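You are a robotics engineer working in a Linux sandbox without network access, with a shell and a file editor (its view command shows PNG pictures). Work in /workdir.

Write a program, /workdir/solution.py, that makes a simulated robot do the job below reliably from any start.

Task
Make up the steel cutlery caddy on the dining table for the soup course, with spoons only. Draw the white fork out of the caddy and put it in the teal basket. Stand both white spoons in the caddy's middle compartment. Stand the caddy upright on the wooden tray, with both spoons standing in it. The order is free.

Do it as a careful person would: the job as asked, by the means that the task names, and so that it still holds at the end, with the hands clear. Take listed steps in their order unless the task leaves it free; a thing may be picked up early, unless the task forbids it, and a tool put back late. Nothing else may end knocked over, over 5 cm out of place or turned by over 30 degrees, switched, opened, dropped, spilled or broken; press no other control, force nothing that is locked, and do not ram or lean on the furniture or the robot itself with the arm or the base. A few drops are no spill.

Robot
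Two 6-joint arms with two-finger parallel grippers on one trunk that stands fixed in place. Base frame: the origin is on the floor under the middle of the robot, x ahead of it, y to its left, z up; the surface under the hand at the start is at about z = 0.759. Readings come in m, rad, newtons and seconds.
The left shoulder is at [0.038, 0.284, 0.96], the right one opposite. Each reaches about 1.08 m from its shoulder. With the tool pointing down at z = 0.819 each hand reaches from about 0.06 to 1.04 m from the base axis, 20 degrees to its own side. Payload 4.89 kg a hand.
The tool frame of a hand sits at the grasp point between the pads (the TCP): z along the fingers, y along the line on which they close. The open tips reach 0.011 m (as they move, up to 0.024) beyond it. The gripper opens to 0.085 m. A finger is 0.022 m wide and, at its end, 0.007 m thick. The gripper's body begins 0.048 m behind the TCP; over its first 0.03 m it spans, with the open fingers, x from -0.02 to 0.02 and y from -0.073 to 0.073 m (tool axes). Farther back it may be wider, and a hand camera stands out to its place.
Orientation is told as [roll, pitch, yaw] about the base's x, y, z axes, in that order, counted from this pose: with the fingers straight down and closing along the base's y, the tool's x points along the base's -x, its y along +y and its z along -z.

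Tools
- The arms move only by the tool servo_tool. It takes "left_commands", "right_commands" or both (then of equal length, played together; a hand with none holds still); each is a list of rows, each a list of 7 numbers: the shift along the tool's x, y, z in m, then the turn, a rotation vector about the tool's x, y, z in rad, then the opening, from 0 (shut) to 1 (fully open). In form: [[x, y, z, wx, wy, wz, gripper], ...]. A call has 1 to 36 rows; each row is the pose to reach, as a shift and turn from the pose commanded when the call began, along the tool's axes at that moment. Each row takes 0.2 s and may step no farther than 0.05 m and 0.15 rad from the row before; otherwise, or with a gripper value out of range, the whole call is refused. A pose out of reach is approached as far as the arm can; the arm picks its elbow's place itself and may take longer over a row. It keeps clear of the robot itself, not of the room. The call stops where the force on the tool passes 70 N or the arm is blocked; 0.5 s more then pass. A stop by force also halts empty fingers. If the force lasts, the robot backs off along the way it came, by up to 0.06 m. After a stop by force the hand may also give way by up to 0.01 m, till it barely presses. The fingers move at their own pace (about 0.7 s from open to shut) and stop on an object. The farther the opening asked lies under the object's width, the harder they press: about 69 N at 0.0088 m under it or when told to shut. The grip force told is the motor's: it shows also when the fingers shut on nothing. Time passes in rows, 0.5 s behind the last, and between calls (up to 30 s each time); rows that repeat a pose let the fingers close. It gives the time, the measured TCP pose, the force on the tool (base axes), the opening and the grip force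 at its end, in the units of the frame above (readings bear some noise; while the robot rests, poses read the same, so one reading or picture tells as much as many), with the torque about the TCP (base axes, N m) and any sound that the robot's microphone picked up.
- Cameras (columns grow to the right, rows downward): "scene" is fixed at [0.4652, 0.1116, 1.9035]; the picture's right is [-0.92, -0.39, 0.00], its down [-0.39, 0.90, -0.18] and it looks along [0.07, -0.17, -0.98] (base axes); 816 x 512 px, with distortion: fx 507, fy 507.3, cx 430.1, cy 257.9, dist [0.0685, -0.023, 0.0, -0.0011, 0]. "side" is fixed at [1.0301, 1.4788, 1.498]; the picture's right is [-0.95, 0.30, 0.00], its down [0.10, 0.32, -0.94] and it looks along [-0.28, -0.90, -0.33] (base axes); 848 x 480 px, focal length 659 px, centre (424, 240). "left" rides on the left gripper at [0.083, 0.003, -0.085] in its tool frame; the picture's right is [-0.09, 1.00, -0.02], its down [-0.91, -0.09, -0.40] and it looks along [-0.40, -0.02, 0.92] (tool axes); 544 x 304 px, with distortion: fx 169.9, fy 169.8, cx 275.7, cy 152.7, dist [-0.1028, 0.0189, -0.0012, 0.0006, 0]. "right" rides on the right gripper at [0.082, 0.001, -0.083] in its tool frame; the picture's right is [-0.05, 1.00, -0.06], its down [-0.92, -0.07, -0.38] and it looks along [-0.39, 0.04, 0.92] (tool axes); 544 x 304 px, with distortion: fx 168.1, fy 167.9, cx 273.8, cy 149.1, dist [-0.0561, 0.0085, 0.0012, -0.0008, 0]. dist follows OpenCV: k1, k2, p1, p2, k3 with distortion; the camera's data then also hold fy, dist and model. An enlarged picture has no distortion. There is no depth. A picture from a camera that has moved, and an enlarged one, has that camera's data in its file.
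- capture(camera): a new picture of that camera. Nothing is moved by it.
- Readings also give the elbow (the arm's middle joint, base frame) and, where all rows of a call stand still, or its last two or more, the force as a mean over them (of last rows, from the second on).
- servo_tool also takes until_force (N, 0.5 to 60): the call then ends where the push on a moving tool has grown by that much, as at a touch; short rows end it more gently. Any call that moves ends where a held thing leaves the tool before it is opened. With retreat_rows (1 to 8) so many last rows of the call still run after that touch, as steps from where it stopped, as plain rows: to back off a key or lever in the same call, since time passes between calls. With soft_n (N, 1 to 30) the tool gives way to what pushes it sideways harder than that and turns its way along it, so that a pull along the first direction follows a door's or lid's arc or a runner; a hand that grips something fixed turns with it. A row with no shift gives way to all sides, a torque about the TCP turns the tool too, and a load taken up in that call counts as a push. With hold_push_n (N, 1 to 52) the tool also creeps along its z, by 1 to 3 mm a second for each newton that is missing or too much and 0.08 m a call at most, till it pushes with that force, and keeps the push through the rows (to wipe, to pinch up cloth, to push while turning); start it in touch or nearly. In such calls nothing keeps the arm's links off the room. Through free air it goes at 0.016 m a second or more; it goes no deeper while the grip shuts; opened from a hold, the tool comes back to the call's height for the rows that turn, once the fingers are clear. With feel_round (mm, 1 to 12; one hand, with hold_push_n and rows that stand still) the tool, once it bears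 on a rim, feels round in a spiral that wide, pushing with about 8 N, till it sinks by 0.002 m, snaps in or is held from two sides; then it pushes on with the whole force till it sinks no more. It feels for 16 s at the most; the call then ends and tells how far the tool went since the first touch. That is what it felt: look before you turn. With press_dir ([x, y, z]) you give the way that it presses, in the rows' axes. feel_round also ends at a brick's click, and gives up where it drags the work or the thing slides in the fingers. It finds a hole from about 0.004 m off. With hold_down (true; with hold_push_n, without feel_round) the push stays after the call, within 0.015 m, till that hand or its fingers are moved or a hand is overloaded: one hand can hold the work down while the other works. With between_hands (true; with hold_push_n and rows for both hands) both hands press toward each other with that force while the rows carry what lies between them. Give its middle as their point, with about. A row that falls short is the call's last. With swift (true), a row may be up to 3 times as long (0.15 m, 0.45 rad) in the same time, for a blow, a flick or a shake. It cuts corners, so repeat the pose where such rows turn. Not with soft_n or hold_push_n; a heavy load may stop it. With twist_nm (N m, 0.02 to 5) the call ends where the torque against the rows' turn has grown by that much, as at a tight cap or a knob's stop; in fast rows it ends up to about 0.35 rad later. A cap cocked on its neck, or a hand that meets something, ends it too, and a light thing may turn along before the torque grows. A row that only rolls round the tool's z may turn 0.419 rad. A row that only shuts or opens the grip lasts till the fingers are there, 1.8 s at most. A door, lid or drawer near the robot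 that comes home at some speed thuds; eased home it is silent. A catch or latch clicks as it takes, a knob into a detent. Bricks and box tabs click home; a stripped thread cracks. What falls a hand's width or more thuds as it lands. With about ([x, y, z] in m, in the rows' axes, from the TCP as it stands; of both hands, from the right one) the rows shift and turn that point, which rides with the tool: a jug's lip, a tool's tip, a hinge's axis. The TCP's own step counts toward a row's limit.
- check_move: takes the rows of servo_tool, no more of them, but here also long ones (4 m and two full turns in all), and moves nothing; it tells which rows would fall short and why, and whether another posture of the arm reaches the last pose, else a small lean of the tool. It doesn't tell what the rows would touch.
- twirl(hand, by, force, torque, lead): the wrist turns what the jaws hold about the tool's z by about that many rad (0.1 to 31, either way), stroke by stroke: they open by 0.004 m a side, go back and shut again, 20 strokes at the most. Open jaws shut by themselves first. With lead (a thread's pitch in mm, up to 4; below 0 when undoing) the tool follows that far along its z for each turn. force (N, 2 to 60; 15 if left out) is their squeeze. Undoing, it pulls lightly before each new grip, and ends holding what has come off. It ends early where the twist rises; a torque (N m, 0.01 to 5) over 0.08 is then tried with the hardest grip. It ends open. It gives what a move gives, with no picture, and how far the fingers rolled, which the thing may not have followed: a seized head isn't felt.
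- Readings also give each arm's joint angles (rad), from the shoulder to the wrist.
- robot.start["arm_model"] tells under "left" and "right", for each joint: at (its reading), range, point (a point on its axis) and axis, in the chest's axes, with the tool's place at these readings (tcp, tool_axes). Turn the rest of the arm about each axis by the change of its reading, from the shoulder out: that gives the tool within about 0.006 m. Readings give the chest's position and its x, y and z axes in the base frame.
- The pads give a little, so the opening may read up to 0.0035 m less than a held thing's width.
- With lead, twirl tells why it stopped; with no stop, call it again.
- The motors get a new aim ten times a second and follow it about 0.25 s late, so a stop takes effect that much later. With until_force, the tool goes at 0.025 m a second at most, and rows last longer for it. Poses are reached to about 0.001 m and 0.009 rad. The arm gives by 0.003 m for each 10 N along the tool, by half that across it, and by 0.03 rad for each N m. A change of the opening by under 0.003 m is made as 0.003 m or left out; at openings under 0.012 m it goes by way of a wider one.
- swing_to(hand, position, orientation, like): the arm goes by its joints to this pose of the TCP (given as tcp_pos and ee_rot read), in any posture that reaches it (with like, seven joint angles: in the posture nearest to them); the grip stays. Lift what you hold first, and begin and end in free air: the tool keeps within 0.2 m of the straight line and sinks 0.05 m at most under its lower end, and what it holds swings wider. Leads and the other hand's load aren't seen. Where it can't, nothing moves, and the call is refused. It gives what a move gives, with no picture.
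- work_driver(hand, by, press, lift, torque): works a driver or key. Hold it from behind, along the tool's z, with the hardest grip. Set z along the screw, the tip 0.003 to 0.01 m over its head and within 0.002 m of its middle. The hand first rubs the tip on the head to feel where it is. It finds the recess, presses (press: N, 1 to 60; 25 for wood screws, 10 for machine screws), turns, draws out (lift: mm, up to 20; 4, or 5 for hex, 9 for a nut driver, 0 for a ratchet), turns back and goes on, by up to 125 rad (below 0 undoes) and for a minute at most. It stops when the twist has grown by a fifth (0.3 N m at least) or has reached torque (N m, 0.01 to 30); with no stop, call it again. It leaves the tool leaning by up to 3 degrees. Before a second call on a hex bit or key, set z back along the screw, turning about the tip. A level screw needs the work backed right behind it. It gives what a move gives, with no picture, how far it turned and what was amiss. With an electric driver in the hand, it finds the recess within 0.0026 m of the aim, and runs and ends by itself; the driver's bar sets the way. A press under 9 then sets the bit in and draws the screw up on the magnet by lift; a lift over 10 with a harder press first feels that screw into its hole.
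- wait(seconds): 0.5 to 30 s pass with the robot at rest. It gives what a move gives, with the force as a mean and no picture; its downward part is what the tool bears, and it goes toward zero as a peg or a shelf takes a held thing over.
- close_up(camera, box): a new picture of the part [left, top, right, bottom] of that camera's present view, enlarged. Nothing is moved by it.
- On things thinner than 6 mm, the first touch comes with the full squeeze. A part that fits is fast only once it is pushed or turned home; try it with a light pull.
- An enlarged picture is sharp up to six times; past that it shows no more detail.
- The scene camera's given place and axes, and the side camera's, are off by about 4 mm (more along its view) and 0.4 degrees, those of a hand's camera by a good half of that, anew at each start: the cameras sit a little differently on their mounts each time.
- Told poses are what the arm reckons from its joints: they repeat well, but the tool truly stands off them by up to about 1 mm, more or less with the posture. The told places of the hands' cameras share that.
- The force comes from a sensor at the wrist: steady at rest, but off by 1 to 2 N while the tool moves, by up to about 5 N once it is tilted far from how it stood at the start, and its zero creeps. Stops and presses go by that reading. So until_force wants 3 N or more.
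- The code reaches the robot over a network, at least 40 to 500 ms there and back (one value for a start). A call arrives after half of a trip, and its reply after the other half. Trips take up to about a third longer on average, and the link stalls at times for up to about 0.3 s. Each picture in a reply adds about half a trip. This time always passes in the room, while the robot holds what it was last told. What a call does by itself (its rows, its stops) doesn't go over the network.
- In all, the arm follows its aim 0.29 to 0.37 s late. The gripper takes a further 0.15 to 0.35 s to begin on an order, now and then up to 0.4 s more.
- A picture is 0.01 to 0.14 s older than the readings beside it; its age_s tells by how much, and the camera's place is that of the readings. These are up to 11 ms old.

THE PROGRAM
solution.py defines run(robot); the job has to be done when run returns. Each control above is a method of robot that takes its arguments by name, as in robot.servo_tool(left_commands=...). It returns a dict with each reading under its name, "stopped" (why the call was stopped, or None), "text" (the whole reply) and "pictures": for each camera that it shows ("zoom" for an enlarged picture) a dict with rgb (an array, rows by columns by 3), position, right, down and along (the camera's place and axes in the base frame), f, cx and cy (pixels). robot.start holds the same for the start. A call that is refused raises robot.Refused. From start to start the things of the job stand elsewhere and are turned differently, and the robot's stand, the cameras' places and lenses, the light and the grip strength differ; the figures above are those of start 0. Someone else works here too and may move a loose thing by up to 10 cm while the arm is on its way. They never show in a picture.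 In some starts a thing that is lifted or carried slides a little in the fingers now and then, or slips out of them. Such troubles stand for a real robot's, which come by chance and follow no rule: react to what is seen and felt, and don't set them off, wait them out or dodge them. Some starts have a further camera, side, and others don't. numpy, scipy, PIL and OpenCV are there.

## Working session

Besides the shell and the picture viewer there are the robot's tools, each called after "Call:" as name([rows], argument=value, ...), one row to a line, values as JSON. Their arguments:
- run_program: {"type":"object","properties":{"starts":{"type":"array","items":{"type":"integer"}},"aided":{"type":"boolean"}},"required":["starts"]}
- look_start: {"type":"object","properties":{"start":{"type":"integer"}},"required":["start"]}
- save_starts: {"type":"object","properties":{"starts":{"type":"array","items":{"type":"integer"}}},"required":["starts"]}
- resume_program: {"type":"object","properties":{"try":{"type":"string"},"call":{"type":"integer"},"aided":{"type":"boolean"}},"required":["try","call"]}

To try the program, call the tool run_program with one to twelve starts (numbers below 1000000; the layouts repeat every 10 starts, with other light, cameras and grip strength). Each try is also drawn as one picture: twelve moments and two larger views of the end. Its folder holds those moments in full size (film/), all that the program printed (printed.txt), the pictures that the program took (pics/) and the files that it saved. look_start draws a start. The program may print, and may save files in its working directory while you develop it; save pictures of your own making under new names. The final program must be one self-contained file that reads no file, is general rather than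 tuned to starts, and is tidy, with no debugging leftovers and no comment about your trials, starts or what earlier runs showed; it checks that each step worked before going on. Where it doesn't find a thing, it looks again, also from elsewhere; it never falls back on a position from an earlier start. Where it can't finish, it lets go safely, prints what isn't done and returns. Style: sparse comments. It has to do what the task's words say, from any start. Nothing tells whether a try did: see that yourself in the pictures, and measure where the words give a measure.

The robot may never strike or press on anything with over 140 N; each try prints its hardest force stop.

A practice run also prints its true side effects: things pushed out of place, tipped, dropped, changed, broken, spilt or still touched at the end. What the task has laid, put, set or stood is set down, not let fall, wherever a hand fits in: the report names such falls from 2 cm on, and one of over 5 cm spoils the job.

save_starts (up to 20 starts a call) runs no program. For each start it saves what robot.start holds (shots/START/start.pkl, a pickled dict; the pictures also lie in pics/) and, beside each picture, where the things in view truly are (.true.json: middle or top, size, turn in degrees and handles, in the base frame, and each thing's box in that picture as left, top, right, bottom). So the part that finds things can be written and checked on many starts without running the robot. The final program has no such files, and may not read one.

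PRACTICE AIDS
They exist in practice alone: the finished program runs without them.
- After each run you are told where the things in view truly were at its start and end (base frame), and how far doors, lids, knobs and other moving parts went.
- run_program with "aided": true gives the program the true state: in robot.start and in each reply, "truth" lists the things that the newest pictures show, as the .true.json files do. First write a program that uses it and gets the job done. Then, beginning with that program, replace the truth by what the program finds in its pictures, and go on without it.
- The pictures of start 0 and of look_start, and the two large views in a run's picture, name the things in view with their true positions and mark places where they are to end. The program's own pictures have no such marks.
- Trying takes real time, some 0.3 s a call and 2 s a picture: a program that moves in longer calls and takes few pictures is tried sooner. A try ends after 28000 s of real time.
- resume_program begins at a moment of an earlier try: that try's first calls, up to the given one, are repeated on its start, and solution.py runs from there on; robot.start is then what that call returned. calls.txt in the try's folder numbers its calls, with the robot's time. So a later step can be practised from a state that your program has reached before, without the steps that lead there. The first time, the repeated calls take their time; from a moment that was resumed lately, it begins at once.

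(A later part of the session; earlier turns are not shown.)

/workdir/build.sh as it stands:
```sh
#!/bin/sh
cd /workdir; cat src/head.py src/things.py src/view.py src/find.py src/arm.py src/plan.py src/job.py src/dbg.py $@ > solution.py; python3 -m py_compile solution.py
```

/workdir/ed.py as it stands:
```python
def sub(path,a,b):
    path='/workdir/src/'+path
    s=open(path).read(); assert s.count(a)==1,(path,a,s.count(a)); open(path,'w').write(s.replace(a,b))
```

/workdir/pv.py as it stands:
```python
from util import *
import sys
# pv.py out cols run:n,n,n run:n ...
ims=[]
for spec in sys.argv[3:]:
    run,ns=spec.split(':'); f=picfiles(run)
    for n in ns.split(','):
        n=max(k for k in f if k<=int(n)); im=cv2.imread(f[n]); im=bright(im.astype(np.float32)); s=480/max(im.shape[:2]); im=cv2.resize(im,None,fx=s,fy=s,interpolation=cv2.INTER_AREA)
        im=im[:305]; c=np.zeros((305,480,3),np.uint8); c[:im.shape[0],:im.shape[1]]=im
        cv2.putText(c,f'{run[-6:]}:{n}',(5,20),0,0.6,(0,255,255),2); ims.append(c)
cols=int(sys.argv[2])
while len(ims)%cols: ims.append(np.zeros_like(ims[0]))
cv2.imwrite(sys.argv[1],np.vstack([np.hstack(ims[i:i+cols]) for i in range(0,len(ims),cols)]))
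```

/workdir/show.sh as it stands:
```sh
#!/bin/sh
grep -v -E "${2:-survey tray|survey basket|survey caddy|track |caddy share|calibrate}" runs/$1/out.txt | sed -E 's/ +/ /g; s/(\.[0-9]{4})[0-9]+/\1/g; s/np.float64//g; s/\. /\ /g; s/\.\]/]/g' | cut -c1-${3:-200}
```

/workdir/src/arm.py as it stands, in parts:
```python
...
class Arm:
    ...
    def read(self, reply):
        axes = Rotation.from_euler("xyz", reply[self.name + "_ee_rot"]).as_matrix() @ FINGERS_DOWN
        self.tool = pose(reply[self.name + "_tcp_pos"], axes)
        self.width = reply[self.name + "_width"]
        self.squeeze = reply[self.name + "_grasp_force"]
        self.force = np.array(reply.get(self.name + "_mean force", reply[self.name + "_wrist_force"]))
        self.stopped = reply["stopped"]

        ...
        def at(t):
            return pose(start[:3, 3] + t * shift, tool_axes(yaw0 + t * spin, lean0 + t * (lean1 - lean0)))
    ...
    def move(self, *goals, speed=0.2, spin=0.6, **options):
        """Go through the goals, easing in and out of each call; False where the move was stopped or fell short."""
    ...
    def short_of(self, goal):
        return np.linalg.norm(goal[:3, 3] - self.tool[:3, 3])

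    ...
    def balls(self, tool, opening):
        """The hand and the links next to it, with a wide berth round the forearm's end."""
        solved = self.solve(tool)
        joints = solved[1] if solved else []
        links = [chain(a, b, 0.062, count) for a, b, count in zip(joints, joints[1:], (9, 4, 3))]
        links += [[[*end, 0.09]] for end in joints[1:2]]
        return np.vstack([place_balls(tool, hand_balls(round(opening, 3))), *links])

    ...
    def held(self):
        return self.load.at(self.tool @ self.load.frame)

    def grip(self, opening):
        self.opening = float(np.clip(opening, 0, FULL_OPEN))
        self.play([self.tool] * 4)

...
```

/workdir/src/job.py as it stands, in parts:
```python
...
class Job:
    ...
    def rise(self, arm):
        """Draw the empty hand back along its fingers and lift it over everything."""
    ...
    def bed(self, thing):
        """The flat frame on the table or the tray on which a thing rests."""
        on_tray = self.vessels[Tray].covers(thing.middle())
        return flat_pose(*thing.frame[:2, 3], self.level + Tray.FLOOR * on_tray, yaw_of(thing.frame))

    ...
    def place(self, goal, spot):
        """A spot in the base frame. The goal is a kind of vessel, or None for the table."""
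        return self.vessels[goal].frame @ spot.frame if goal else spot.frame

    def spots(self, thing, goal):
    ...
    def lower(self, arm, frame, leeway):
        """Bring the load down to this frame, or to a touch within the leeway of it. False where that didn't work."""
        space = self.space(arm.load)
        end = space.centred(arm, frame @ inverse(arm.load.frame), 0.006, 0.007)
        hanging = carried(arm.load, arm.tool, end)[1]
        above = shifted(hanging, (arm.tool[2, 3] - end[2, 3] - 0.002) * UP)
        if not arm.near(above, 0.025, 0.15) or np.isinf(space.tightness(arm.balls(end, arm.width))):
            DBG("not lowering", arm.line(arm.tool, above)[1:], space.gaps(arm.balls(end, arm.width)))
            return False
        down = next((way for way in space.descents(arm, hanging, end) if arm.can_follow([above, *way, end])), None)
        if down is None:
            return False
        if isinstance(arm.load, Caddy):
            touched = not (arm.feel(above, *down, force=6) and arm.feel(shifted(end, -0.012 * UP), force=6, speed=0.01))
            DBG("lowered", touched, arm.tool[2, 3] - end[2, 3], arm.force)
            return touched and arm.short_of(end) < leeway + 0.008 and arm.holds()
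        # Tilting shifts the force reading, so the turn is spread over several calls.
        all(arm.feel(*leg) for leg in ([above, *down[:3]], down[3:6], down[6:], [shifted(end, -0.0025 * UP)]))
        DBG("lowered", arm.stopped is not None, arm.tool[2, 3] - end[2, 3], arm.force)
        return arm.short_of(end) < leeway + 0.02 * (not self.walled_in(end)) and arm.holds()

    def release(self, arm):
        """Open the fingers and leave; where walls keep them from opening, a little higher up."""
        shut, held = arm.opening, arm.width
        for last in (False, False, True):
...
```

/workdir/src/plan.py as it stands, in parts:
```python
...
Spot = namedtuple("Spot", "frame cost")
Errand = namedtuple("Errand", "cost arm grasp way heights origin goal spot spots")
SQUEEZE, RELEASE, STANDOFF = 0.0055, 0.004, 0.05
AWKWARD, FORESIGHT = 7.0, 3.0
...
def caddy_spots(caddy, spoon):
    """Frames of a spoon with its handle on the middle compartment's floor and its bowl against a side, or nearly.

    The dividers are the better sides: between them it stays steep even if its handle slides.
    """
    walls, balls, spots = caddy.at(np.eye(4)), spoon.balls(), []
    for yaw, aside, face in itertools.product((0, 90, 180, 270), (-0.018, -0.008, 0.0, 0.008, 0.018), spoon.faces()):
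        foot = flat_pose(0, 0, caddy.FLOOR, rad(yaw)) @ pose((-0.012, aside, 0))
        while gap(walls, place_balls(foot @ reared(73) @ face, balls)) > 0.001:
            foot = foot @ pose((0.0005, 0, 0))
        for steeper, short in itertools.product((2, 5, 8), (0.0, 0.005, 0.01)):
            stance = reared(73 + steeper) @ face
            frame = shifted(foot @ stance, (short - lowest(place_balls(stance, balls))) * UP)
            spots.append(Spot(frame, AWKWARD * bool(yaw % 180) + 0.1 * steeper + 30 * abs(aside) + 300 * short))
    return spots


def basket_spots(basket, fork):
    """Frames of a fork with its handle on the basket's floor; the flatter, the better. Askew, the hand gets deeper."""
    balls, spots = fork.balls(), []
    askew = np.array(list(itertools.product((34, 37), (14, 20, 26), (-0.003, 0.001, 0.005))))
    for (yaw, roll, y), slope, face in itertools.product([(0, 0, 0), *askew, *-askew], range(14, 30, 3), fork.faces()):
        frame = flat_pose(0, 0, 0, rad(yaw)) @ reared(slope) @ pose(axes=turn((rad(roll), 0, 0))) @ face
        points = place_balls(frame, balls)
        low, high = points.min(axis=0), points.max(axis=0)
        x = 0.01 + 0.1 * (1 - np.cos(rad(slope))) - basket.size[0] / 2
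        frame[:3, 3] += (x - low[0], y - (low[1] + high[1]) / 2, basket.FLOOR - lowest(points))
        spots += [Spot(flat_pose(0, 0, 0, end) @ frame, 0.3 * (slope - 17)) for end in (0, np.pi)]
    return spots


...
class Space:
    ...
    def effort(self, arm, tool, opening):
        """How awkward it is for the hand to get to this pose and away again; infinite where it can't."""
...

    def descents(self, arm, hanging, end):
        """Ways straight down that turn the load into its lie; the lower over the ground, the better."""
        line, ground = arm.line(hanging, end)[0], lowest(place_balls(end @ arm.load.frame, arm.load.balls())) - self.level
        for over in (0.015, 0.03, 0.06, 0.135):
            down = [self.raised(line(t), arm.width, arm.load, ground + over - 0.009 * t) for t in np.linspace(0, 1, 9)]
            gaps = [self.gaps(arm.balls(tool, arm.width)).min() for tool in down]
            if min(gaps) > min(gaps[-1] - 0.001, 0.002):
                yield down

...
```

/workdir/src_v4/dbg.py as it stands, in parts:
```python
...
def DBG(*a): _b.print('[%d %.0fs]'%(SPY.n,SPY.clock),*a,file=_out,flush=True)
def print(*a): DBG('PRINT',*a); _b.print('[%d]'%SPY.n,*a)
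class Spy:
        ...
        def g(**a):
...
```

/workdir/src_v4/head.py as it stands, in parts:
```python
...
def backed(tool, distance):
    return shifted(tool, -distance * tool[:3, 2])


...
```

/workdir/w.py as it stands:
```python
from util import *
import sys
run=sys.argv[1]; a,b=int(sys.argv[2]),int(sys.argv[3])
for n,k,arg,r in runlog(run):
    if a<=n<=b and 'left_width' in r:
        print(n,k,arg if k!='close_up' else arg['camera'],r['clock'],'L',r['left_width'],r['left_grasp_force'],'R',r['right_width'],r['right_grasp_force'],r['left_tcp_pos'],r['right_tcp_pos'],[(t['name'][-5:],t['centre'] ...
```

View /workdir/v/a.png

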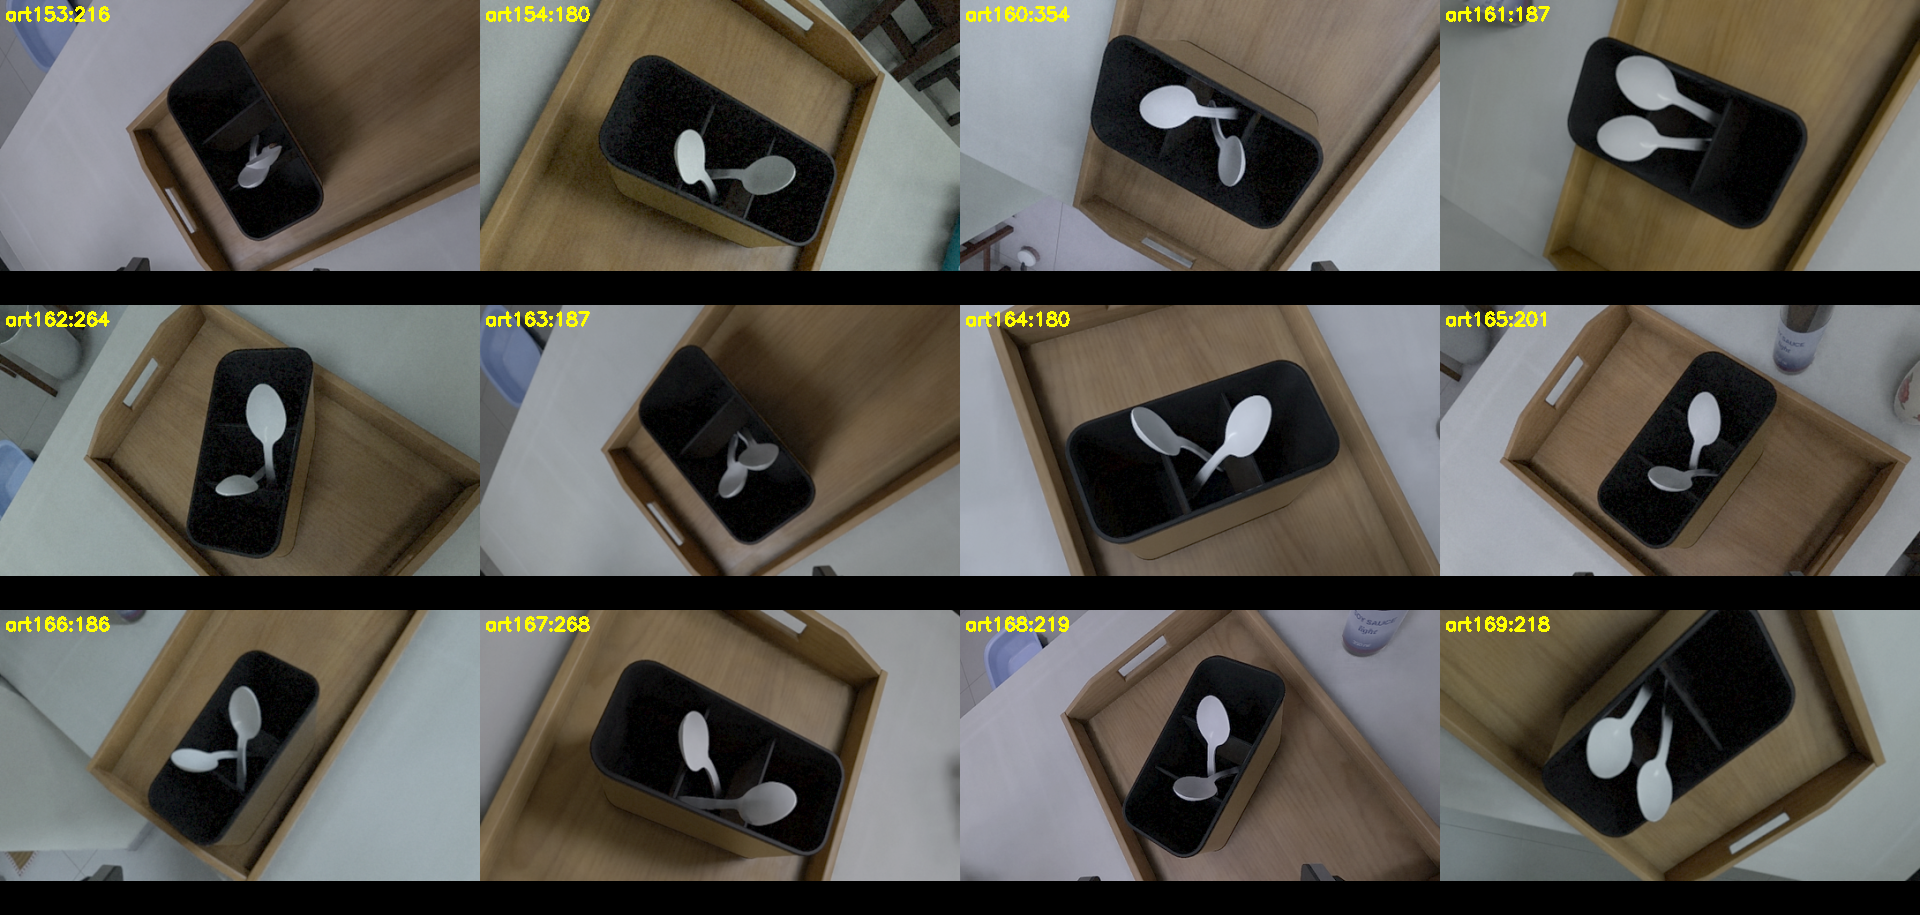

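```bash
cd /workdir && python3 pv.py v/a.png 4 021_start167:77,78,84,94,97,100,106,109,132,135,148,151,154,174,192,198; ./show.sh 021_start167 "hardest press|across|calibrate|known|survey tray|survey basket" 190 | sed -n '/^\[100 /p;/^\[128 /p;/^\[154 /p'; ./show.sh 021_start167 "hardest press|across|calibrate|known|survey tray|survey basket" 150 | sed -n '/^\[174 /,$p' | head -50; python3 w.py 021_start167 136 146
```

```text
[100 180s] caddy share 0.8891 0.9202
[100 180s] contents [1496, 652, 923] ['0.00', '0.06', '0.35']
[100 180s] survey caddy [0.615 0.061 0.764] 174 
[100 180s] standing head[ 48 -33 117] foot[66 38 10] spoon m0.75 [0.571 0.099 0.881] tilt 52 up 0.61 
[128 232s] caddy share 0.8891 0.9215
[128 232s] contents [1493, 649, 933] ['0.00', '0.12', '0.34']
[128 232s] survey caddy [0.616 0.062 0.764] 174 
[128 232s] standing head[ 47 -33 117] foot[67 37 10] spoon m0.75 [0.573 0.1 0.881] tilt 52 up 0.61 
[154 278s] caddy share 0.8781 0.5339
[154 278s] contents [976, 1115, 2320] ['0.00', '0.00', '0.22']
[154 278s] contents [0, 0, 2216] ['0.00', '0.00', '0.00']
[154 278s] survey caddy [0.587 0.067 0.764] 180 
[154 278s] standing head[ 54 34 118] foot[ 61 -38 10] spoon m0.63 [0.533 0.033 0.882] tilt 52 up 0.61 
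[154 278s] guesses [([0.33, 0.21], (0.94)), ([0.71, -0.33], (0.62)), ([0.92, -0.5], (0.62)), ([0.2, -0.43], (0.6))]
[174 331s] track left 0.88 caddy [0.586 0.067 0.764] 180 
[175 331s] in hand 3 spoon m0.79 [0.61 0.067 1.034] tilt 76 up 0.24 
[180 342s] servo_tool stopped in row 4 (left hand): the force on the tool changed by as much as was asked; the commanded pose now lies on the row's li
[180 342s] lowered True 0.0010 [0.4 0.8 0.9]
[181 342s] gone? [] 0.9565
[182 345s] released 0.0145 0.0146 [-0.01 0.76 0.34]
[197 364s] caddy share 0.8733 0.9160
[197 364s] contents [2227, 1924, 2592] ['0.10', '0.40', '0.39']
[197 364s] contents [925, 1135, 1135] ['0.00', '0.08', '0.39']
[197 364s] survey caddy [0.588 0.066 0.764] 180 
[197 364s] standing head[-28 1 127] foot[28 1 10] spoon m0.77 [0.616 0.066 0.891] tilt 61 up 0.49 
[197 364s] standing head[ 54 34 118] foot[ 65 -38 10] spoon m0.80 [0.533 0.033 0.882] tilt 52 up 0.61 
[198 364s] plan 6.44 left pad [92 0 18] tilt 54 roll 0 open 0.018 lean 4 -> 21 slack 0.85 0.16 spot [ 4 -18 10] yaw 0 elev 75 face 1
[200 382s] track left 0.89 caddy [0.587 0.067 0.763] 180 
[201 382s] recheck spoon m0.82 [0.533 0.033 0.881] tilt 51 up 0.62 
[203 386s] track left 0.87 caddy [0.587 0.067 0.763] 180 
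[204 386s] recheck spoon m0.81 [0.533 0.033 0.882] tilt 51 up 0.62 
[206 393s] at grasp False [-0.0432 -0.1609 0.1539] [-0.1 0 0.3]
[207 395s] gripped 0.0099 59.1 0.0096 [-0.0432 -0.2609 0.1539] [-0.01 -0.07 0.34]
[211 403s] track left 0.91 caddy [0.588 0.068 0.764] 180 
[212 403s] in hand 3 spoon m0.78 [0.559 0.085 1.032] tilt 73 up 0.29 
[217 415s] servo_tool stopped in row 4 (left hand): the force on the tool changed by as much as was asked; the commanded pose now lies on the row's li
[217 415s] lowered True 0.0005 [-0.4 -1.9 0.3]
[218 415s] gone? [] 0.9797
[219 417s] released 0.0145 0.014 [-0.43 -1.52 -0.23]
[235 442s] caddy share 0.9081 0.9629
[235 442s] contents [2238, 2094, 1857] ['0.10', '0.40', '0.12']
[235 442s] contents [901, 1250, 304] ['0.00', '0.23', '0.12']
[235 442s] survey caddy [0.587 0.067 0.764] 179 
[235 442s] standing head[-28 1 127] foot[28 2 10] spoon m0.76 [0.615 0.066 0.891] tilt 61 up 0.49 
[235 442s] standing head[ 33 -18 125] foot[-26 -19 9] spoon m0.66 [0.555 0.085 0.889] tilt 67 up -0.38 
[236 442s] plan 2.54 left pad [ -4 -43 101] tilt 15 roll 0 open 0.018 lean 15 -> 15 slack 0.68 0.75 spot [0 0 9] yaw 90 elev 0 face 1
[238 455s] track left 0.96 caddy [0.587 0.067 0.764] 180 
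[240 459s] track left 0.95 caddy [0.588 0.067 0.764] 180 
[242 465s] at grasp False [-0.0622 -0.1351 -0.1686] [0.4 0 0.4]
[243 467s] gripped 0.004 78.5 0.004 [-0.0622 -0.1351 -0.1686] [0.04 0.35 1.09]
[247 475s] track scene 0.96 tray [0.897 0.152 0.764] 100 
[248 475s] in hand 0.98 strayed 0.0013 tilt 0.1 caddy [0.897 0.151 0.834] -171 
[251 481s] servo_tool stopped in row 8 (left hand): the force on the tool changed by as much as was asked; the commanded pose now lies on the row's li
[251 481s] lowered True 0.0004 [-0.5 0.5 -1.4]
[252 481s] gone? [] 0.9723
[253 484s] released 0.0139 0.014 [-0.03 -0.06 -0.18]
[268 504s] caddy share 0.7685 0.7870
[268 504s] contents [1912, 1697, 1985] ['0.08', '0.40', '0.05']
[268 504s] contents [586, 850, 247] ['0.00', '0.23', '0.07']
[268 504s] contents [6, 13, 103] []
[268 504s] survey caddy [0.898 0.153 0.773] -170 
[268 504s] standing head[-28 1 128] foot[27 -0 10] spoon m0.69 [0.926 0.157 0.901] tilt 61 up 0.48 
[268 504s] standing head[ 34 -19 128] foot[-19 -25 10] spoon m0.69 [0.861 0.166 0.902] tilt 62 up 0.47 
[270 518s] END [] cpu 95
136 servo_tool {'until_force': 4.0} 250.8 L 0.0485 0.0 R 0.0172 0.1 [0.5742, 0.0938, 0.892] [0.3622, -0.6205, 1.1587] []
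137 servo_tool {'until_force': 3.0} 252.9 L 0.0485 0.0 R 0.0172 0.0 [0.5734, 0.0929, 0.8881] [0.3622, -0.6205, 1.1587] []
138 servo_tool {} 257.5 L 0.029 0.0 R 0.0172 0.0 [0.5732, 0.0929, 0.888] [0.3622, -0.6204, 1.1587] []
139 servo_tool {} 259.5 L 0.0485 0.1 R 0.0172 0.1 [0.5732, 0.0929, 0.888] [0.3622, -0.6204, 1.1588] []
140 servo_tool {} 262.2 L 0.0485 0.0 R 0.0172 0.2 [0.5833, 0.1042, 0.9352] [0.3622, -0.6204, 1.1587] []
141 servo_tool {} 264.1 L 0.0485 0.1 R 0.0172 0.0 [0.583, 0.1045, 0.9825] [0.3622, -0.6204, 1.1587] []
143 servo_tool {} 268.5 L 0.0485 0.1 R 0.0172 0.0 [0.3605, 0.6193, 1.1612] [0.3622, -0.6204, 1.1588] []
```

View /workdir/v/a.png

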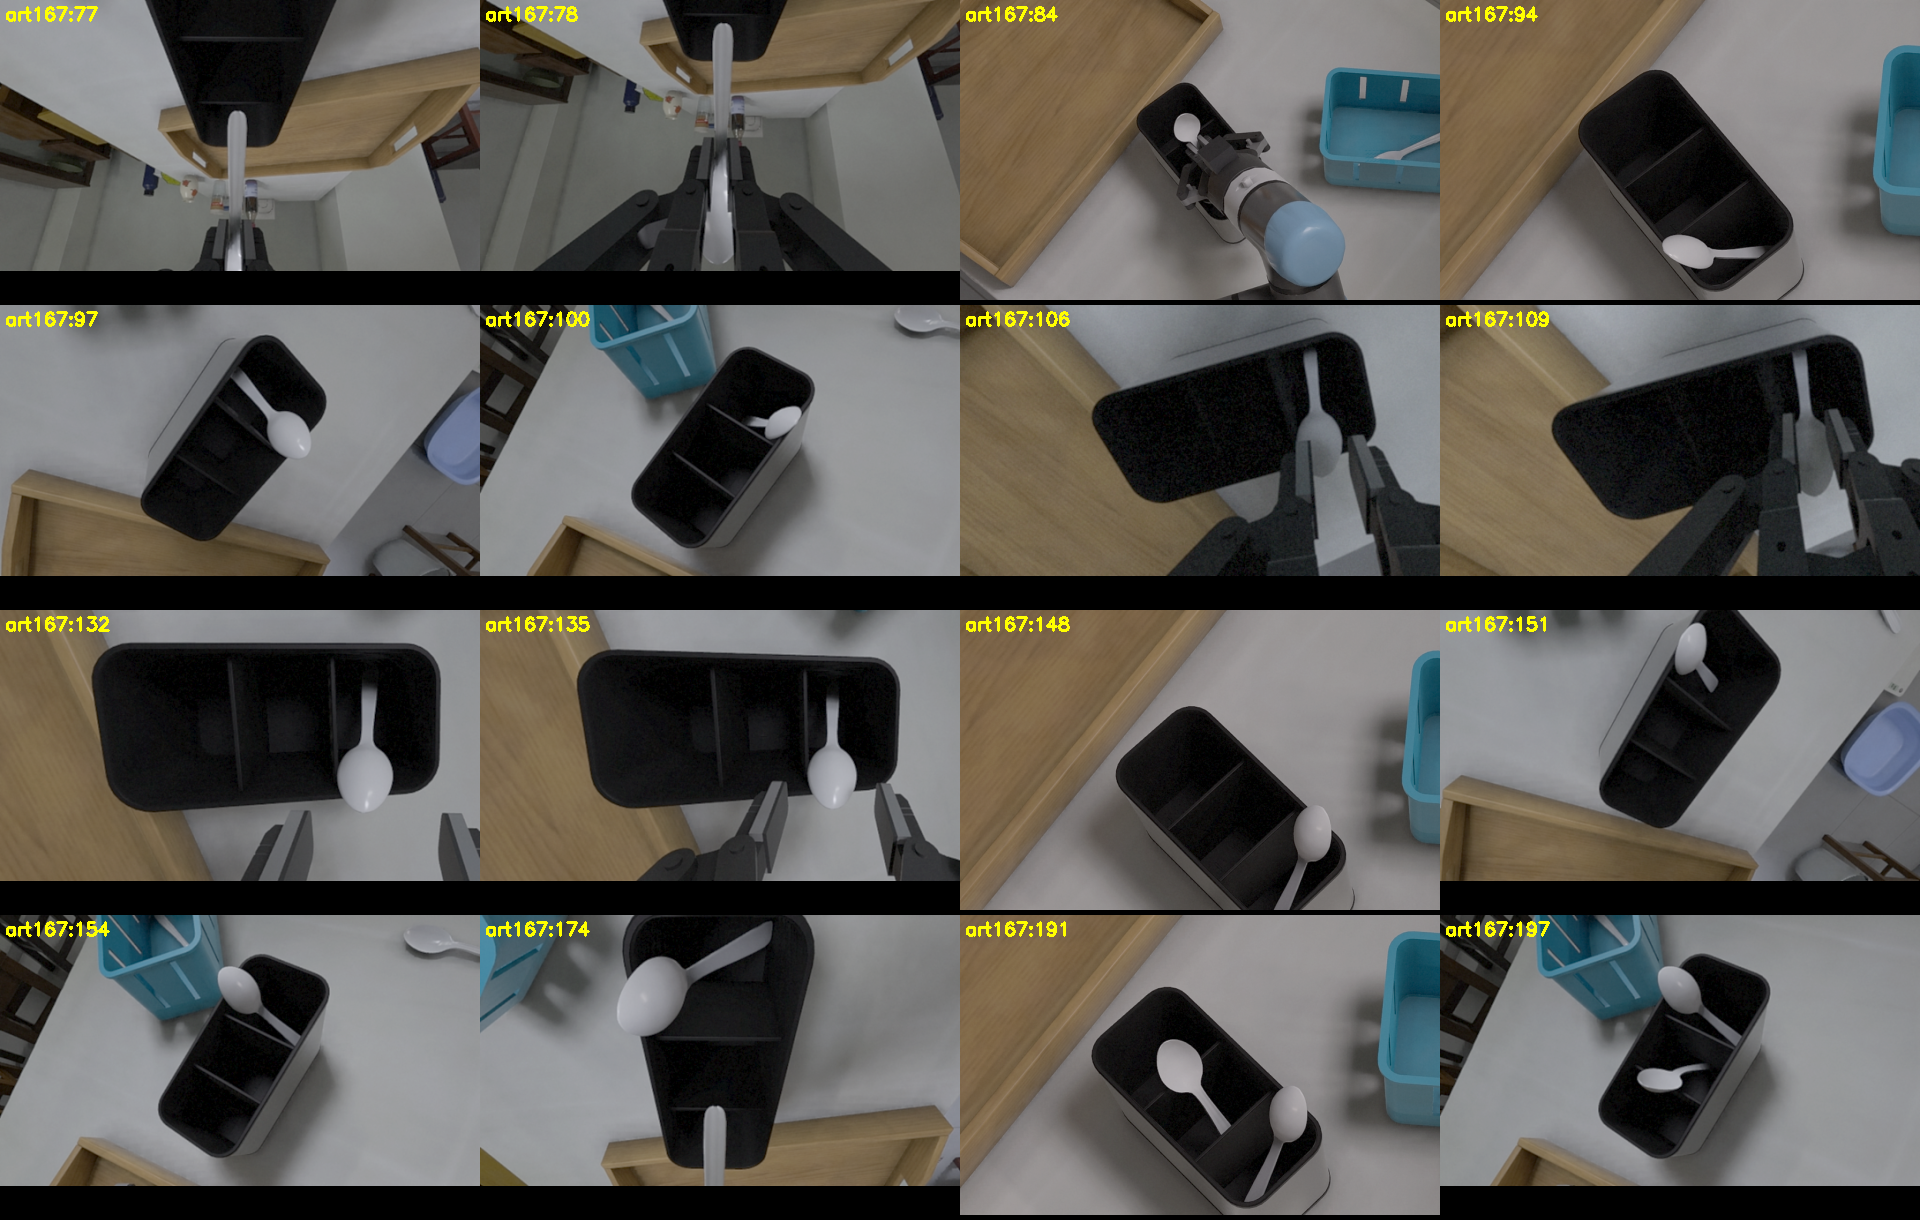

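```bash
cd /workdir && for r in runs/019* runs/021*; do echo -n "$(basename $r | cut -c10-) "; awk '/plan .* elev (1|2)[0-9] face/ {p=$0; f=1} f&&/gripped/ {g=$4} f&&/in hand/ {h=$0} f&&/lowered/ {l=$0} f&&/released/ {sub(/.*plan/,"",p); sub(/slack [0-9.]* [0-9.]*/,"",p); sub(/.*in hand/,"",h); sub(/\[.*\]/,"",h); sub(/.*lowered/,"",l); print p,"|",g,"|",h,"|",l; f=0}' $r/out.txt | sed -E 's/ +/ /g; s/\. / /g; s/(\.[0-9]{4})[0-9]+/\1/g'; done
```

```text
130  2.43 right pad [90 0 14.] tilt 42 roll 0 open 0.018 lean 23 -> 33 spot [91 47 4.] yaw -146 elev 14 face 1 | 0.0093 | 2 fork m0.63 tilt 65 up 0.42 | True 0.0048 [-0.9 -0.2 0.7]
131  2.85 right pad [90 1 14.] tilt 42 roll -6 open 0.018 lean 26 -> 33 spot [91 47 5.] yaw -146 elev 14 face 1 | 0.0091 | 2 fork m0.61 tilt 14 up 0.87 | True -0.0009 [ 0.4 -0.2 1.8]
132  2.78 right pad [92 0 16.] tilt 42 roll 0 open 0.022 lean 26 -> 33 spot [-91 47 4.] yaw -34 elev 14 face 1 | 0.0092 | 2 fork m0.69 tilt 67 up 0.38 | False -0.0018 [-0.1 -0.6 1.3]
133  2.81 left pad [90 1 14.] tilt 42 roll -6 open 0.018 lean 25 -> 33 spot [-91 -47 5.] yaw 34 elev 14 face 1 | 0.0104 | 3 spoon m0.69 tilt 80 up 0.18 | False -0.0027 [-0.2 -0.4 -0.1]
134  3.18 right pad [90 1 14.] tilt 42 roll -6 open 0.018 lean 26 -> 33 spot [-91 48 4.] yaw -34 elev 14 face 1 | 0.0093 | 2 fork m0.70 tilt 68 up 0.37 | False -0.0018 [ 0.6 -0.1 0.9]
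135  2.80 right pad [90 1 14.] tilt 42 roll -6 open 0.018 lean 27 -> 33 spot [-91 48 4.] yaw -34 elev 14 face 1 | 0.0092 | 4 fork m0.72 tilt 27 up 0.81 | True 0.0723 [ 0.6 0.3 -0.1]
 12.83 right pad [144 -1 -1.] tilt 35 roll 6 open 0.037 lean 61 -> 21 spot [-91 -47 7.] yaw 32 elev 25 face -1 | 0.0039 | 0.90 strayed 0.0056 tilt 1.9 caddy -97 | True -0.0018 [ 0.3 0.1 -1.2]
 12.39 right pad [145 1 14.] tilt 60 roll -6 open 0.037 lean 6 -> 31 spot [-90 0 4.] yaw 0 elev 29 face 1 | 0.0223 | 7 fork m0.51 tilt 52 up 0.61 | False -0.0023 [-0.8 -1.2 1.1]
136  5.12 right pad [87 -1 17.] tilt 42 roll 6 open 0.017 lean 25 -> 33 spot [-91 -44 4.] yaw 34 elev 14 face 1 | 0.0089 | 1 fork m0.63 tilt 65 up 0.41 | False -0.0023 [-0.3 0.1 0.9]
137  2.84 right pad [90 1 14.] tilt 42 roll -6 open 0.018 lean 27 -> 33 spot [-91 -47 5.] yaw 34 elev 14 face 1 | 0.0094 | 2 fork m0.73 tilt 70 up 0.35 | False -0.0018 [-0.2 1.2 2 ]
138  2.86 right pad [90 1 14.] tilt 42 roll -6 open 0.018 lean 26 -> 33 spot [-91 48 4.] yaw -34 elev 14 face 1 | 0.0094 | 1 fork m0.60 tilt 67 up 0.38 | False -0.0023 [1.9 1 1.6]
139  2.98 right pad [90 1 14.] tilt 42 roll -6 open 0.018 lean 28 -> 33 spot [ 91 -48 4.] yaw 146 elev 14 face 1 | 0.0088 | 2 fork m0.57 tilt 69 up 0.36 | False -0.0019 [0.9 0.4 2 ]
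140  2.74 right pad [90 0 14.] tilt 42 roll 0 open 0.022 lean 24 -> 33 spot [91 47 4.] yaw -146 elev 14 face 1 | 0.0092 | 4 fork m0.84 tilt 66 up 0.39 | False -0.0021 [ 0.7 -0.9 2.1]
141  2.81 right pad [90 1 14.] tilt 42 roll -6 open 0.018 lean 27 -> 33 spot [91 47 5.] yaw -146 elev 14 face 1 | 0.0092 | 6 fork m0.55 tilt 10 up 0.89 | True 0.0034 [-0.4 0.1 0.7]
153  2.72 left pad [90 1 14.] tilt 42 roll -6 open 0.018 lean 24 -> 33 spot [-91 -47 5.] yaw 34 elev 14 face 1 | 0.0092 | 2 fork m0.64 tilt 13 up 0.88 | False -0.0024 [ 1.3 -3.2 2.3]
154  2.91 right pad [90 1 14.] tilt 42 roll -6 open 0.018 lean 26 -> 33 spot [-91 48 4.] yaw -34 elev 14 face 1 | 0.0092 | 3 fork m0.64 tilt 67 up 0.39 | False -0.0016 [ 0.9 1.3 -0.2]
160  2.50 right pad [90 0 14.] tilt 42 roll 0 open 0.018 lean 24 -> 33 spot [91 47 4.] yaw -146 elev 14 face 1 | 0.0091 | 3 fork m0.65 tilt 66 up 0.40 | True -0.0011 [-2.9 0 1.9]
161  2.86 right pad [90 1 14.] tilt 42 roll -6 open 0.018 lean 27 -> 33 spot [91 47 5.] yaw -146 elev 14 face 1 | 0.0093 | 1 fork m0.51 tilt 14 up 0.88 | False -0.0004 [-0.5 -0.5 4.2]
162  2.78 right pad [92 0 16.] tilt 42 roll 0 open 0.022 lean 26 -> 33 spot [-91 47 4.] yaw -34 elev 14 face 1 | 0.0097 | 1 fork m0.67 tilt 69 up 0.36 | True -0.0013 [ 0.7 -2.5 -0.1]
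163  2.70 left pad [92 0 16.] tilt 42 roll 0 open 0.022 lean 26 -> 33 spot [-91 -47 4.] yaw 34 elev 14 face 1 | 0.0092 | 3 fork m0.52 tilt 12 up 0.91 | False -0.0027 [-0.8 -0.2 2.5]
164  3.03 right pad [92 1 16.] tilt 42 roll -6 open 0.022 lean 26 -> 33 spot [-91 48 4.] yaw -34 elev 14 face 1 | 0.0096 | 3 fork m0.72 tilt 67 up 0.38 | False -0.0021 [ 1.5 -0.7 1.8]
165  2.85 right pad [90 1 14.] tilt 42 roll -6 open 0.018 lean 27 -> 33 spot [-91 48 4.] yaw -34 elev 14 face 1 | 0.0091 | 2 fork m0.73 tilt 68 up 0.38 | False -0.0022 [0.8 0.2 1.6]
166  6.92 right pad [92 -2 16.] tilt 48 roll 14 open 0.018 lean 18 -> 36 spot [-88 -42 4.] yaw 34 elev 20 face 1 | 0.0088 | 1 fork m0.64 tilt 66 up 0.41 | False -0.0015 [-2.1 -3 0.9]
167  2.83 right pad [92 0 16.] tilt 42 roll 0 open 0.022 lean 26 -> 33 spot [-91 -47 4.] yaw 34 elev 14 face 1 | 0.0092 | 1 fork m0.73 tilt 68 up 0.37 | True 0.0021 [-0.5 -0.6 -1.4]
168  2.96 left pad [90 1 14.] tilt 42 roll -6 open 0.018 lean 27 -> 33 spot [-91 48 4.] yaw -34 elev 14 face 1 | 0.0092 | 4 fork m0.58 tilt 17 up 0.93 | False -0.0016 [ 0.9 -3.5 3.6]
169  3.07 right pad [92 1 16.] tilt 42 roll -6 open 0.022 lean 27 -> 33 spot [ 91 -48 4.] yaw 146 elev 14 face 1 | 0.0092 | 5 fork m0.56 tilt 66 up 0.40 | False -0.0021 [0.3 0.9 2.2]
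```

```bash
cd /workdir && cat > e_tmp.py <<'E'
from ed import sub
sub('plan.py','''            spots.append(Spot(frame, AWKWARD * bool(yaw % 180) + 0.1 * steeper + 30 * abs(aside) + 300 * short))''',
'''            spots.append(Spot(frame, cost + AWKWARD * bool(yaw % 180) + 0.1 * steeper + 30 * abs(aside)))''')
sub('plan.py','''        for steeper, short in itertools.product((2, 5, 8), (0.0, 0.005, 0.01)):''','''        for steeper, (short, cost) in itertools.product((2, 5, 8), {0.0: 0.0, 0.005: 1.5, 0.01: AWKWARD}.items()):''')
sub('job.py','''        if isinstance(arm.load, Caddy):
            self.vessels[Caddy] = arm.load.at(self.bed(arm.held()))
        arm.load = None
''','''        if isinstance(arm.load, Caddy):
            self.vessels[Caddy] = arm.load.at(self.bed(arm.held()))
        else:
            # The head is wider than the waist and could stay hanging on the pads.
            space = self.space(arm.load)
            wider = [opening for opening in (0.02, 0.026, 0.032, 0.04)
                     if opening > arm.opening and np.isfinite(space.effort(arm, arm.tool, opening + 0.006))]
            if wider:
                arm.grip(wider[-1])
            DBG("widened", arm.width)
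        arm.load = None
''')
E
python3 e_tmp.py; cat > t25.py <<'E'
exec(open('t4.py').read().split("if __name__")[0])
import sys
def gaps(j,thing,e):
    if not e: return
    sp=j.space(thing); g=e.grasp; put=j.place(e.goal,e.spot)@g.tool
    print('     wider',[o for o in (0.02,0.026,0.032,0.04) if np.isfinite(sp.effort(e.arm,put,o+0.006))],[round(1000*sp.gaps(e.arm.balls(put,o)).min(),1) for o in (0.014,0.02,0.026,0.032,0.04)])
    return e
exec("if 1"+open('t4.py').read().split("if __name__=='__main__'")[1])
E
(python3 t25.py 0 1 2 3 4 > /tmp/a.txt & python3 t25.py 5 6 7 8 9 > /tmp/b.txt; wait); cat /tmp/a.txt /tmp/b.txt | sed -E 's/ +/ /g; s/\. /\ /g; s/\.\]/]/g; s/np.float64//g; s/slack [0-9.]+ [0-9.]+//' | tr '\n' '~' | sed 's/~ wider/ wider/g' | tr '~' '\n' | grep -v "elev 0 face"
```

```text
== layout 0
plan 3.76 right pad [92 1 16] tilt 42 roll -6 open 0.022 lean 25 -> 33  spot [91 47 5] yaw -146 elev 14 face 1 wider [0.02, 0.026, 0.032, 0.04] [(3.1), (2.6), (2.1), (1.5), (1.2)]
plan 4.46 left pad [90 0 14] tilt 30 roll 0 open 0.023 lean 30 -> 45  spot [ 4 0 15] yaw 0 elev 75 face 1 wider [] [(1.5), (-0.1), (-1.4), (-1.2), (-0.8)]
plan 4.04 left pad [88 0 16] tilt 60 roll 0 open 0.023 lean 60 -> 15  spot [-4 -8 10] yaw 180 elev 75 face 1 wider [0.02, 0.026] [(3.4), (3.4), (3.5), (3.0), (-1.0)]
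13s
== layout 1
plan 2.86 right pad [90 1 14] tilt 42 roll -6 open 0.018 lean 27 -> 33  spot [-91 -47 5] yaw 34 elev 14 face 1 wider [0.02, 0.026, 0.032, 0.04] [(3.0), (2.5), (1.9), (1.4), (1.0)]
plan 2.02 right pad [90 0 16] tilt 54 roll 0 open 0.023 lean 54 -> 24  spot [-4 0 10] yaw 180 elev 78 face 1 wider [0.02, 0.026, 0.032, 0.04] [(7.4), (6.2), (5.8), (5.7), (4.6)]
plan 6.46 right pad [88 0 16] tilt 60 roll 0 open 0.023 lean 60 -> 21  spot [ -4 -18 10] yaw 180 elev 81 face 1 wider [] [(0.7), (-1.0), (-4.0), (-6.5), (-4.5)]
6s
== layout 2
plan 2.68 right pad [90 1 14] tilt 42 roll -6 open 0.018 lean 27 -> 33  spot [-91 48 4] yaw -34 elev 14 face 1 wider [0.02, 0.026, 0.032, 0.04] [(3.2), (2.6), (2.1), (1.5), (1.2)]
plan 2.06 left pad [90 0 16] tilt 54 roll 0 open 0.023 lean 54 -> 24  spot [ 4 0 10] yaw 0 elev 78 face 1 wider [0.02, 0.026, 0.032, 0.04] [(7.4), (6.2), (5.8), (5.7), (4.6)]
plan 6.69 left pad [90 0 15] tilt 48 roll 0 open 0.023 lean 48 -> 33  spot [ 4 -18 15] yaw 0 elev 81 face 1 wider [] [(2.0), (-1.0), (-4.0), (-6.5), (-4.5)]
7s
== layout 3
plan 3.03 left pad [90 1 14] tilt 42 roll -6 open 0.018 lean 25 -> 33  spot [-91 -47 5] yaw 34 elev 14 face 1 wider [0.02, 0.026, 0.032, 0.04] [(3.0), (2.5), (1.9), (1.4), (1.0)]
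plan 2.60 left pad [86 0 13] tilt 54 roll 0 open 0.023 lean 54 -> 24  spot [-4 0 10] yaw 180 elev 78 face 1 wider [0.02, 0.026, 0.032, 0.04] [(4.3), (2.7), (1.9), (2.2), (0.9)]
plan 6.40 left pad [88 0 16] tilt 60 roll 0 open 0.023 lean 60 -> 21  spot [ -4 -18 10] yaw 180 elev 81 face 1 wider [] [(0.7), (-1.0), (-4.0), (-6.5), (-4.5)]
8s
== layout 4
plan 2.90 right pad [90 1 14] tilt 42 roll -6 open 0.018 lean 27 -> 33  spot [-91 48 4] yaw -34 elev 14 face 1 wider [0.02, 0.026, 0.032, 0.04] [(3.2), (2.6), (2.1), (1.5), (1.2)]
plan 2.17 left pad [90 0 15] tilt 48 roll 0 open 0.023 lean 48 -> 30  spot [ 4 0 10] yaw 0 elev 78 face 1 wider [0.02, 0.026, 0.032, 0.04] [(5.4), (3.9), (3.3), (3.6), (2.6)]
plan 4.03 left pad [88 0 16] tilt 60 roll 0 open 0.023 lean 60 -> 15  spot [-4 -8 10] yaw 180 elev 75 face 1 wider [0.02, 0.026, 0.032] [(3.4), (3.4), (3.5), (3.0), (-1.0)]
14s
== layout 5
plan 2.72 right pad [90 1 14] tilt 42 roll -6 open 0.018 lean 27 -> 33  spot [-91 48 4] yaw -34 elev 14 face 1 wider [0.02, 0.026, 0.032, 0.04] [(3.2), (2.6), (2.1), (1.5), (1.2)]
plan 2.33 right pad [90 0 15] tilt 48 roll 0 open 0.023 lean 48 -> 30  spot [-4 0 10] yaw 180 elev 78 face 1 wider [0.02, 0.026, 0.032, 0.04] [(5.4), (3.9), (3.3), (3.6), (2.6)]
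plan 6.40 left pad [88 0 16] tilt 60 roll 0 open 0.023 lean 60 -> 21  spot [ -4 -18 10] yaw 180 elev 81 face 1 wider [] [(0.7), (-1.0), (-4.0), (-6.5), (-4.5)]
10s
== layout 6
plan 4.33 right pad [92 -1 16] tilt 42 roll 6 open 0.018 lean 25 -> 33  spot [-91 -48 4] yaw 34 elev 14 face 1 wider [0.02, 0.026, 0.032, 0.04] [(3.3), (2.8), (2.2), (1.7), (1.4)]
plan 2.39 left pad [90 0 15] tilt 48 roll 0 open 0.023 lean 48 -> 30  spot [ 4 0 10] yaw 0 elev 78 face 1 wider [0.02, 0.026, 0.032, 0.04] [(5.4), (3.9), (3.3), (3.6), (2.6)]
plan 4.04 left pad [88 0 16] tilt 60 roll 0 open 0.023 lean 60 -> 15  spot [-4 8 10] yaw 180 elev 75 face 1 wider [0.02, 0.026] [(3.4), (3.4), (3.5), (3.0), (-1.0)]
6s
== layout 7
plan 2.75 right pad [90 1 14] tilt 42 roll -6 open 0.022 lean 27 -> 33  spot [-91 -47 5] yaw 34 elev 14 face 1 wider [0.02, 0.026, 0.032, 0.04] [(3.0), (2.5), (1.9), (1.4), (1.0)]
plan 10.05 left pad [90 0 13] tilt 24 roll 0 open 0.023 lean 24 -> 51  spot [ 4 0 20] yaw 0 elev 75 face 1 wider [] [(1.4), (0.3), (-0.9), (-0.8), (-0.2)]
 relocate True
plan 2.04 left pad [90 0 16] tilt 54 roll 0 open 0.023 lean 54 -> 24  spot [ 4 0 10] yaw 0 elev 78 face 1 wider [0.02, 0.026, 0.032, 0.04] [(7.4), (6.2), (5.8), (5.7), (4.6)]
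plan 4.10 left pad [88 0 16] tilt 60 roll 0 open 0.023 lean 60 -> 15  spot [-4 -8 10] yaw 180 elev 75 face 1 wider [0.02, 0.026] [(3.4), (3.4), (3.5), (3.0), (-1.0)]
15s
== layout 8
plan 2.81 left pad [90 1 14] tilt 42 roll -6 open 0.018 lean 27 -> 33  spot [ 91 -48 4] yaw 146 elev 14 face 1 wider [0.02, 0.026, 0.032, 0.04] [(3.2), (2.6), (2.1), (1.5), (1.2)]
plan 2.37 right pad [90 0 15] tilt 42 roll 0 open 0.023 lean 42 -> 33  spot [-4 0 10] yaw 180 elev 75 face 1 wider [0.02, 0.026, 0.032, 0.04] [(2.0), (2.1), (1.4), (1.7), (1.0)]
 relocate True
plan 4.19 right pad [88 0 16] tilt 60 roll 0 open 0.023 lean 60 -> 15  spot [ 4 8 10] yaw 0 elev 75 face 1 wider [0.02, 0.026] [(3.4), (3.4), (3.5), (3.0), (-1.0)]
13s
== layout 9
plan 2.85 right pad [90 1 14] tilt 42 roll -6 open 0.018 lean 27 -> 33  spot [-91 48 4] yaw -34 elev 14 face 1 wider [0.02, 0.026, 0.032, 0.04] [(3.2), (2.6), (2.1), (1.5), (1.2)]
plan 2.44 right pad [90 0 16] tilt 54 roll 0 open 0.023 lean 54 -> 24  spot [-4 0 10] yaw 180 elev 78 face 1 wider [0.02, 0.026, 0.032, 0.04] [(7.4), (6.2), (5.8), (5.7), (4.6)]
 relocate True
plan 6.53 right pad [88 0 16] tilt 60 roll 0 open 0.023 lean 60 -> 21  spot [-4 18 10] yaw 180 elev 81 face 1 wider [] [(0.7), (-1.0), (-4.0), (-6.5), (-4.5)]
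12s
```

```bash
cd /workdir && cat > e_tmp.py <<'E'
from ed import sub
s=open('src/job.py').read()
a=s.index('''        else:
            # The head is wider'''); b=s.index('''        arm.load = None
        self.rise(arm)

    def let_go''')
sub('job.py',s[a:b],'''        elif arm.held().frame[2, 0] > 0.5:
            # A standing piece could stay hanging on the pads by its head.
            roomy = self.space(arm.load).room_to_open(arm, PAST_HEAD)
            DBG("roomy", None if roomy is None else arm.short_of(roomy))
            if roomy is not None and arm.move(roomy, speed=0.04):
                arm.grip(PAST_HEAD)
''')
sub('plan.py','SQUEEZE, RELEASE, STANDOFF = 0.0055, 0.004, 0.05','SQUEEZE, RELEASE, PAST_HEAD, STANDOFF = 0.0055, 0.004, 0.04, 0.05')
sub('plan.py','''    def descents(self''','''    def room_to_open(self, arm, opening):
        """The first pose on the way back along the fingers at which they can open that wide, or None."""
        for distance in np.arange(0, STANDOFF, 0.004):
            tool = backed(arm.tool, distance)
            swept = np.vstack([arm.balls(tool, width) for width in np.linspace(arm.width, opening, 4)])
            if self.gaps(swept).min() > 0.003 and np.isfinite(self.effort(arm, tool, opening)):
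                return tool
        return None

    def descents(self''')
E
python3 e_tmp.py; cat > t25.py <<'E'
exec(open('t4.py').read().split("if __name__")[0])
import sys
def gaps(j,thing,e):
    if not e: return
    sp=j.space(thing); g=e.grasp; put=j.place(e.goal,e.spot)@g.tool; a=e.arm
    t,w=a.tool,a.width; a.tool,a.width=put,0.0145; r=sp.room_to_open(a,0.04)
    print('     wider',None if r is None else round(a.short_of(r),3)); a.tool,a.width=t,w
    return e
exec("if 1"+open('t4.py').read().split("if __name__=='__main__'")[1])
E
sed -i 's/range(14, 30, 3), fork.faces()/range(8, 30, 3), fork.faces()/' src/plan.py
(python3 t25.py 0 1 2 3 4 > /tmp/a.txt & python3 t25.py 5 6 7 8 9 > /tmp/b.txt; wait); cat /tmp/a.txt /tmp/b.txt | sed -E 's/ +/ /g; s/\. /\ /g; s/\.\]/]/g; s/np.float64//g; s/slack [0-9.]+ [0-9.]+//; s/pad .* tilt/tilt/; s/open 0.0..//' | tr '\n' '~' | sed 's/~ wider/ wider/g' | tr '~' '\n' | grep  "wider"; sed -i 's/range(8, 30, 3), fork.faces()/range(14, 30, 3), fork.faces()/' src/plan.py
```

```text
plan 3.76 right tilt 42 roll -6  lean 25 -> 33  spot [91 47 5] yaw -146 elev 14 face 1 wider 0.044
plan 4.46 left tilt 30 roll 0  lean 30 -> 45  spot [ 4 0 15] yaw 0 elev 75 face 1 wider 0.008
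plan 4.04 left tilt 60 roll 0  lean 60 -> 15  spot [-4 -8 10] yaw 180 elev 75 face 1 wider 0.032
plan 2.82 right tilt 36 roll -6  lean 33 -> 31  spot [-92 -51 5] yaw 37 elev 11 face 1 wider 0.028
plan 2.02 right tilt 54 roll 0  lean 54 -> 24  spot [-4 0 10] yaw 180 elev 78 face 1 wider 0.0
plan 6.46 right tilt 60 roll 0  lean 60 -> 21  spot [ -4 -18 10] yaw 180 elev 81 face 1 wider 0.044
plan 2.48 right tilt 36 roll -6  lean 33 -> 31  spot [-92 52 4] yaw -37 elev 11 face 1 wider 0.028
plan 2.06 left tilt 54 roll 0  lean 54 -> 24  spot [ 4 0 10] yaw 0 elev 78 face 1 wider 0.0
plan 6.69 left tilt 48 roll 0  lean 48 -> 33  spot [ 4 -18 15] yaw 0 elev 81 face 1 wider 0.04
plan 2.82 left tilt 36 roll -6  lean 31 -> 31  spot [-92 -51 5] yaw 37 elev 11 face 1 wider 0.028
plan 2.60 left tilt 54 roll 0  lean 54 -> 24  spot [-4 0 10] yaw 180 elev 78 face 1 wider 0.004
plan 6.40 left tilt 60 roll 0  lean 60 -> 21  spot [ -4 -18 10] yaw 180 elev 81 face 1 wider 0.044
plan 2.79 right tilt 36 roll -6  lean 33 -> 31  spot [-92 52 4] yaw -37 elev 11 face 1 wider 0.028
plan 2.17 left tilt 48 roll 0  lean 48 -> 30  spot [ 4 0 10] yaw 0 elev 78 face 1 wider 0.004
plan 4.03 left tilt 60 roll 0  lean 60 -> 15  spot [-4 -8 10] yaw 180 elev 75 face 1 wider None
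plan 2.56 right tilt 36 roll -6  lean 33 -> 31  spot [-92 52 4] yaw -37 elev 11 face 1 wider 0.028
plan 2.33 right tilt 48 roll 0  lean 48 -> 30  spot [-4 0 10] yaw 180 elev 78 face 1 wider 0.004
plan 6.40 left tilt 60 roll 0  lean 60 -> 21  spot [ -4 -18 10] yaw 180 elev 81 face 1 wider 0.044
plan 4.33 right tilt 42 roll 6  lean 25 -> 33  spot [-91 -48 4] yaw 34 elev 14 face 1 wider 0.024
plan 2.39 left tilt 48 roll 0  lean 48 -> 30  spot [ 4 0 10] yaw 0 elev 78 face 1 wider 0.004
plan 4.04 left tilt 60 roll 0  lean 60 -> 15  spot [-4 8 10] yaw 180 elev 75 face 1 wider 0.032
plan 2.58 right tilt 36 roll -6  lean 33 -> 31  spot [-92 -51 5] yaw 37 elev 11 face 1 wider 0.028
plan 10.05 left tilt 24 roll 0  lean 24 -> 51  spot [ 4 0 20] yaw 0 elev 75 face 1 wider 0.008
plan 2.04 left tilt 54 roll 0  lean 54 -> 24  spot [ 4 0 10] yaw 0 elev 78 face 1 wider 0.0
plan 4.10 left tilt 60 roll 0  lean 60 -> 15  spot [-4 -8 10] yaw 180 elev 75 face 1 wider 0.032
plan 2.71 left tilt 36 roll -6  lean 33 -> 31  spot [ 92 -52 4] yaw 143 elev 11 face 1 wider 0.028
plan 2.37 right tilt 42 roll 0  lean 42 -> 33  spot [-4 0 10] yaw 180 elev 75 face 1 wider 0.004
plan 4.19 right tilt 60 roll 0  lean 60 -> 15  spot [ 4 8 10] yaw 0 elev 75 face 1 wider 0.032
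plan 2.82 right tilt 36 roll -6  lean 33 -> 31  spot [-92 52 4] yaw -37 elev 11 face 1 wider 0.028
plan 2.44 right tilt 54 roll 0  lean 54 -> 24  spot [-4 0 10] yaw 180 elev 78 face 1 wider 0.0
plan 6.53 right tilt 60 roll 0  lean 60 -> 21  spot [-4 18 10] yaw 180 elev 81 face 1 wider 0.044
```

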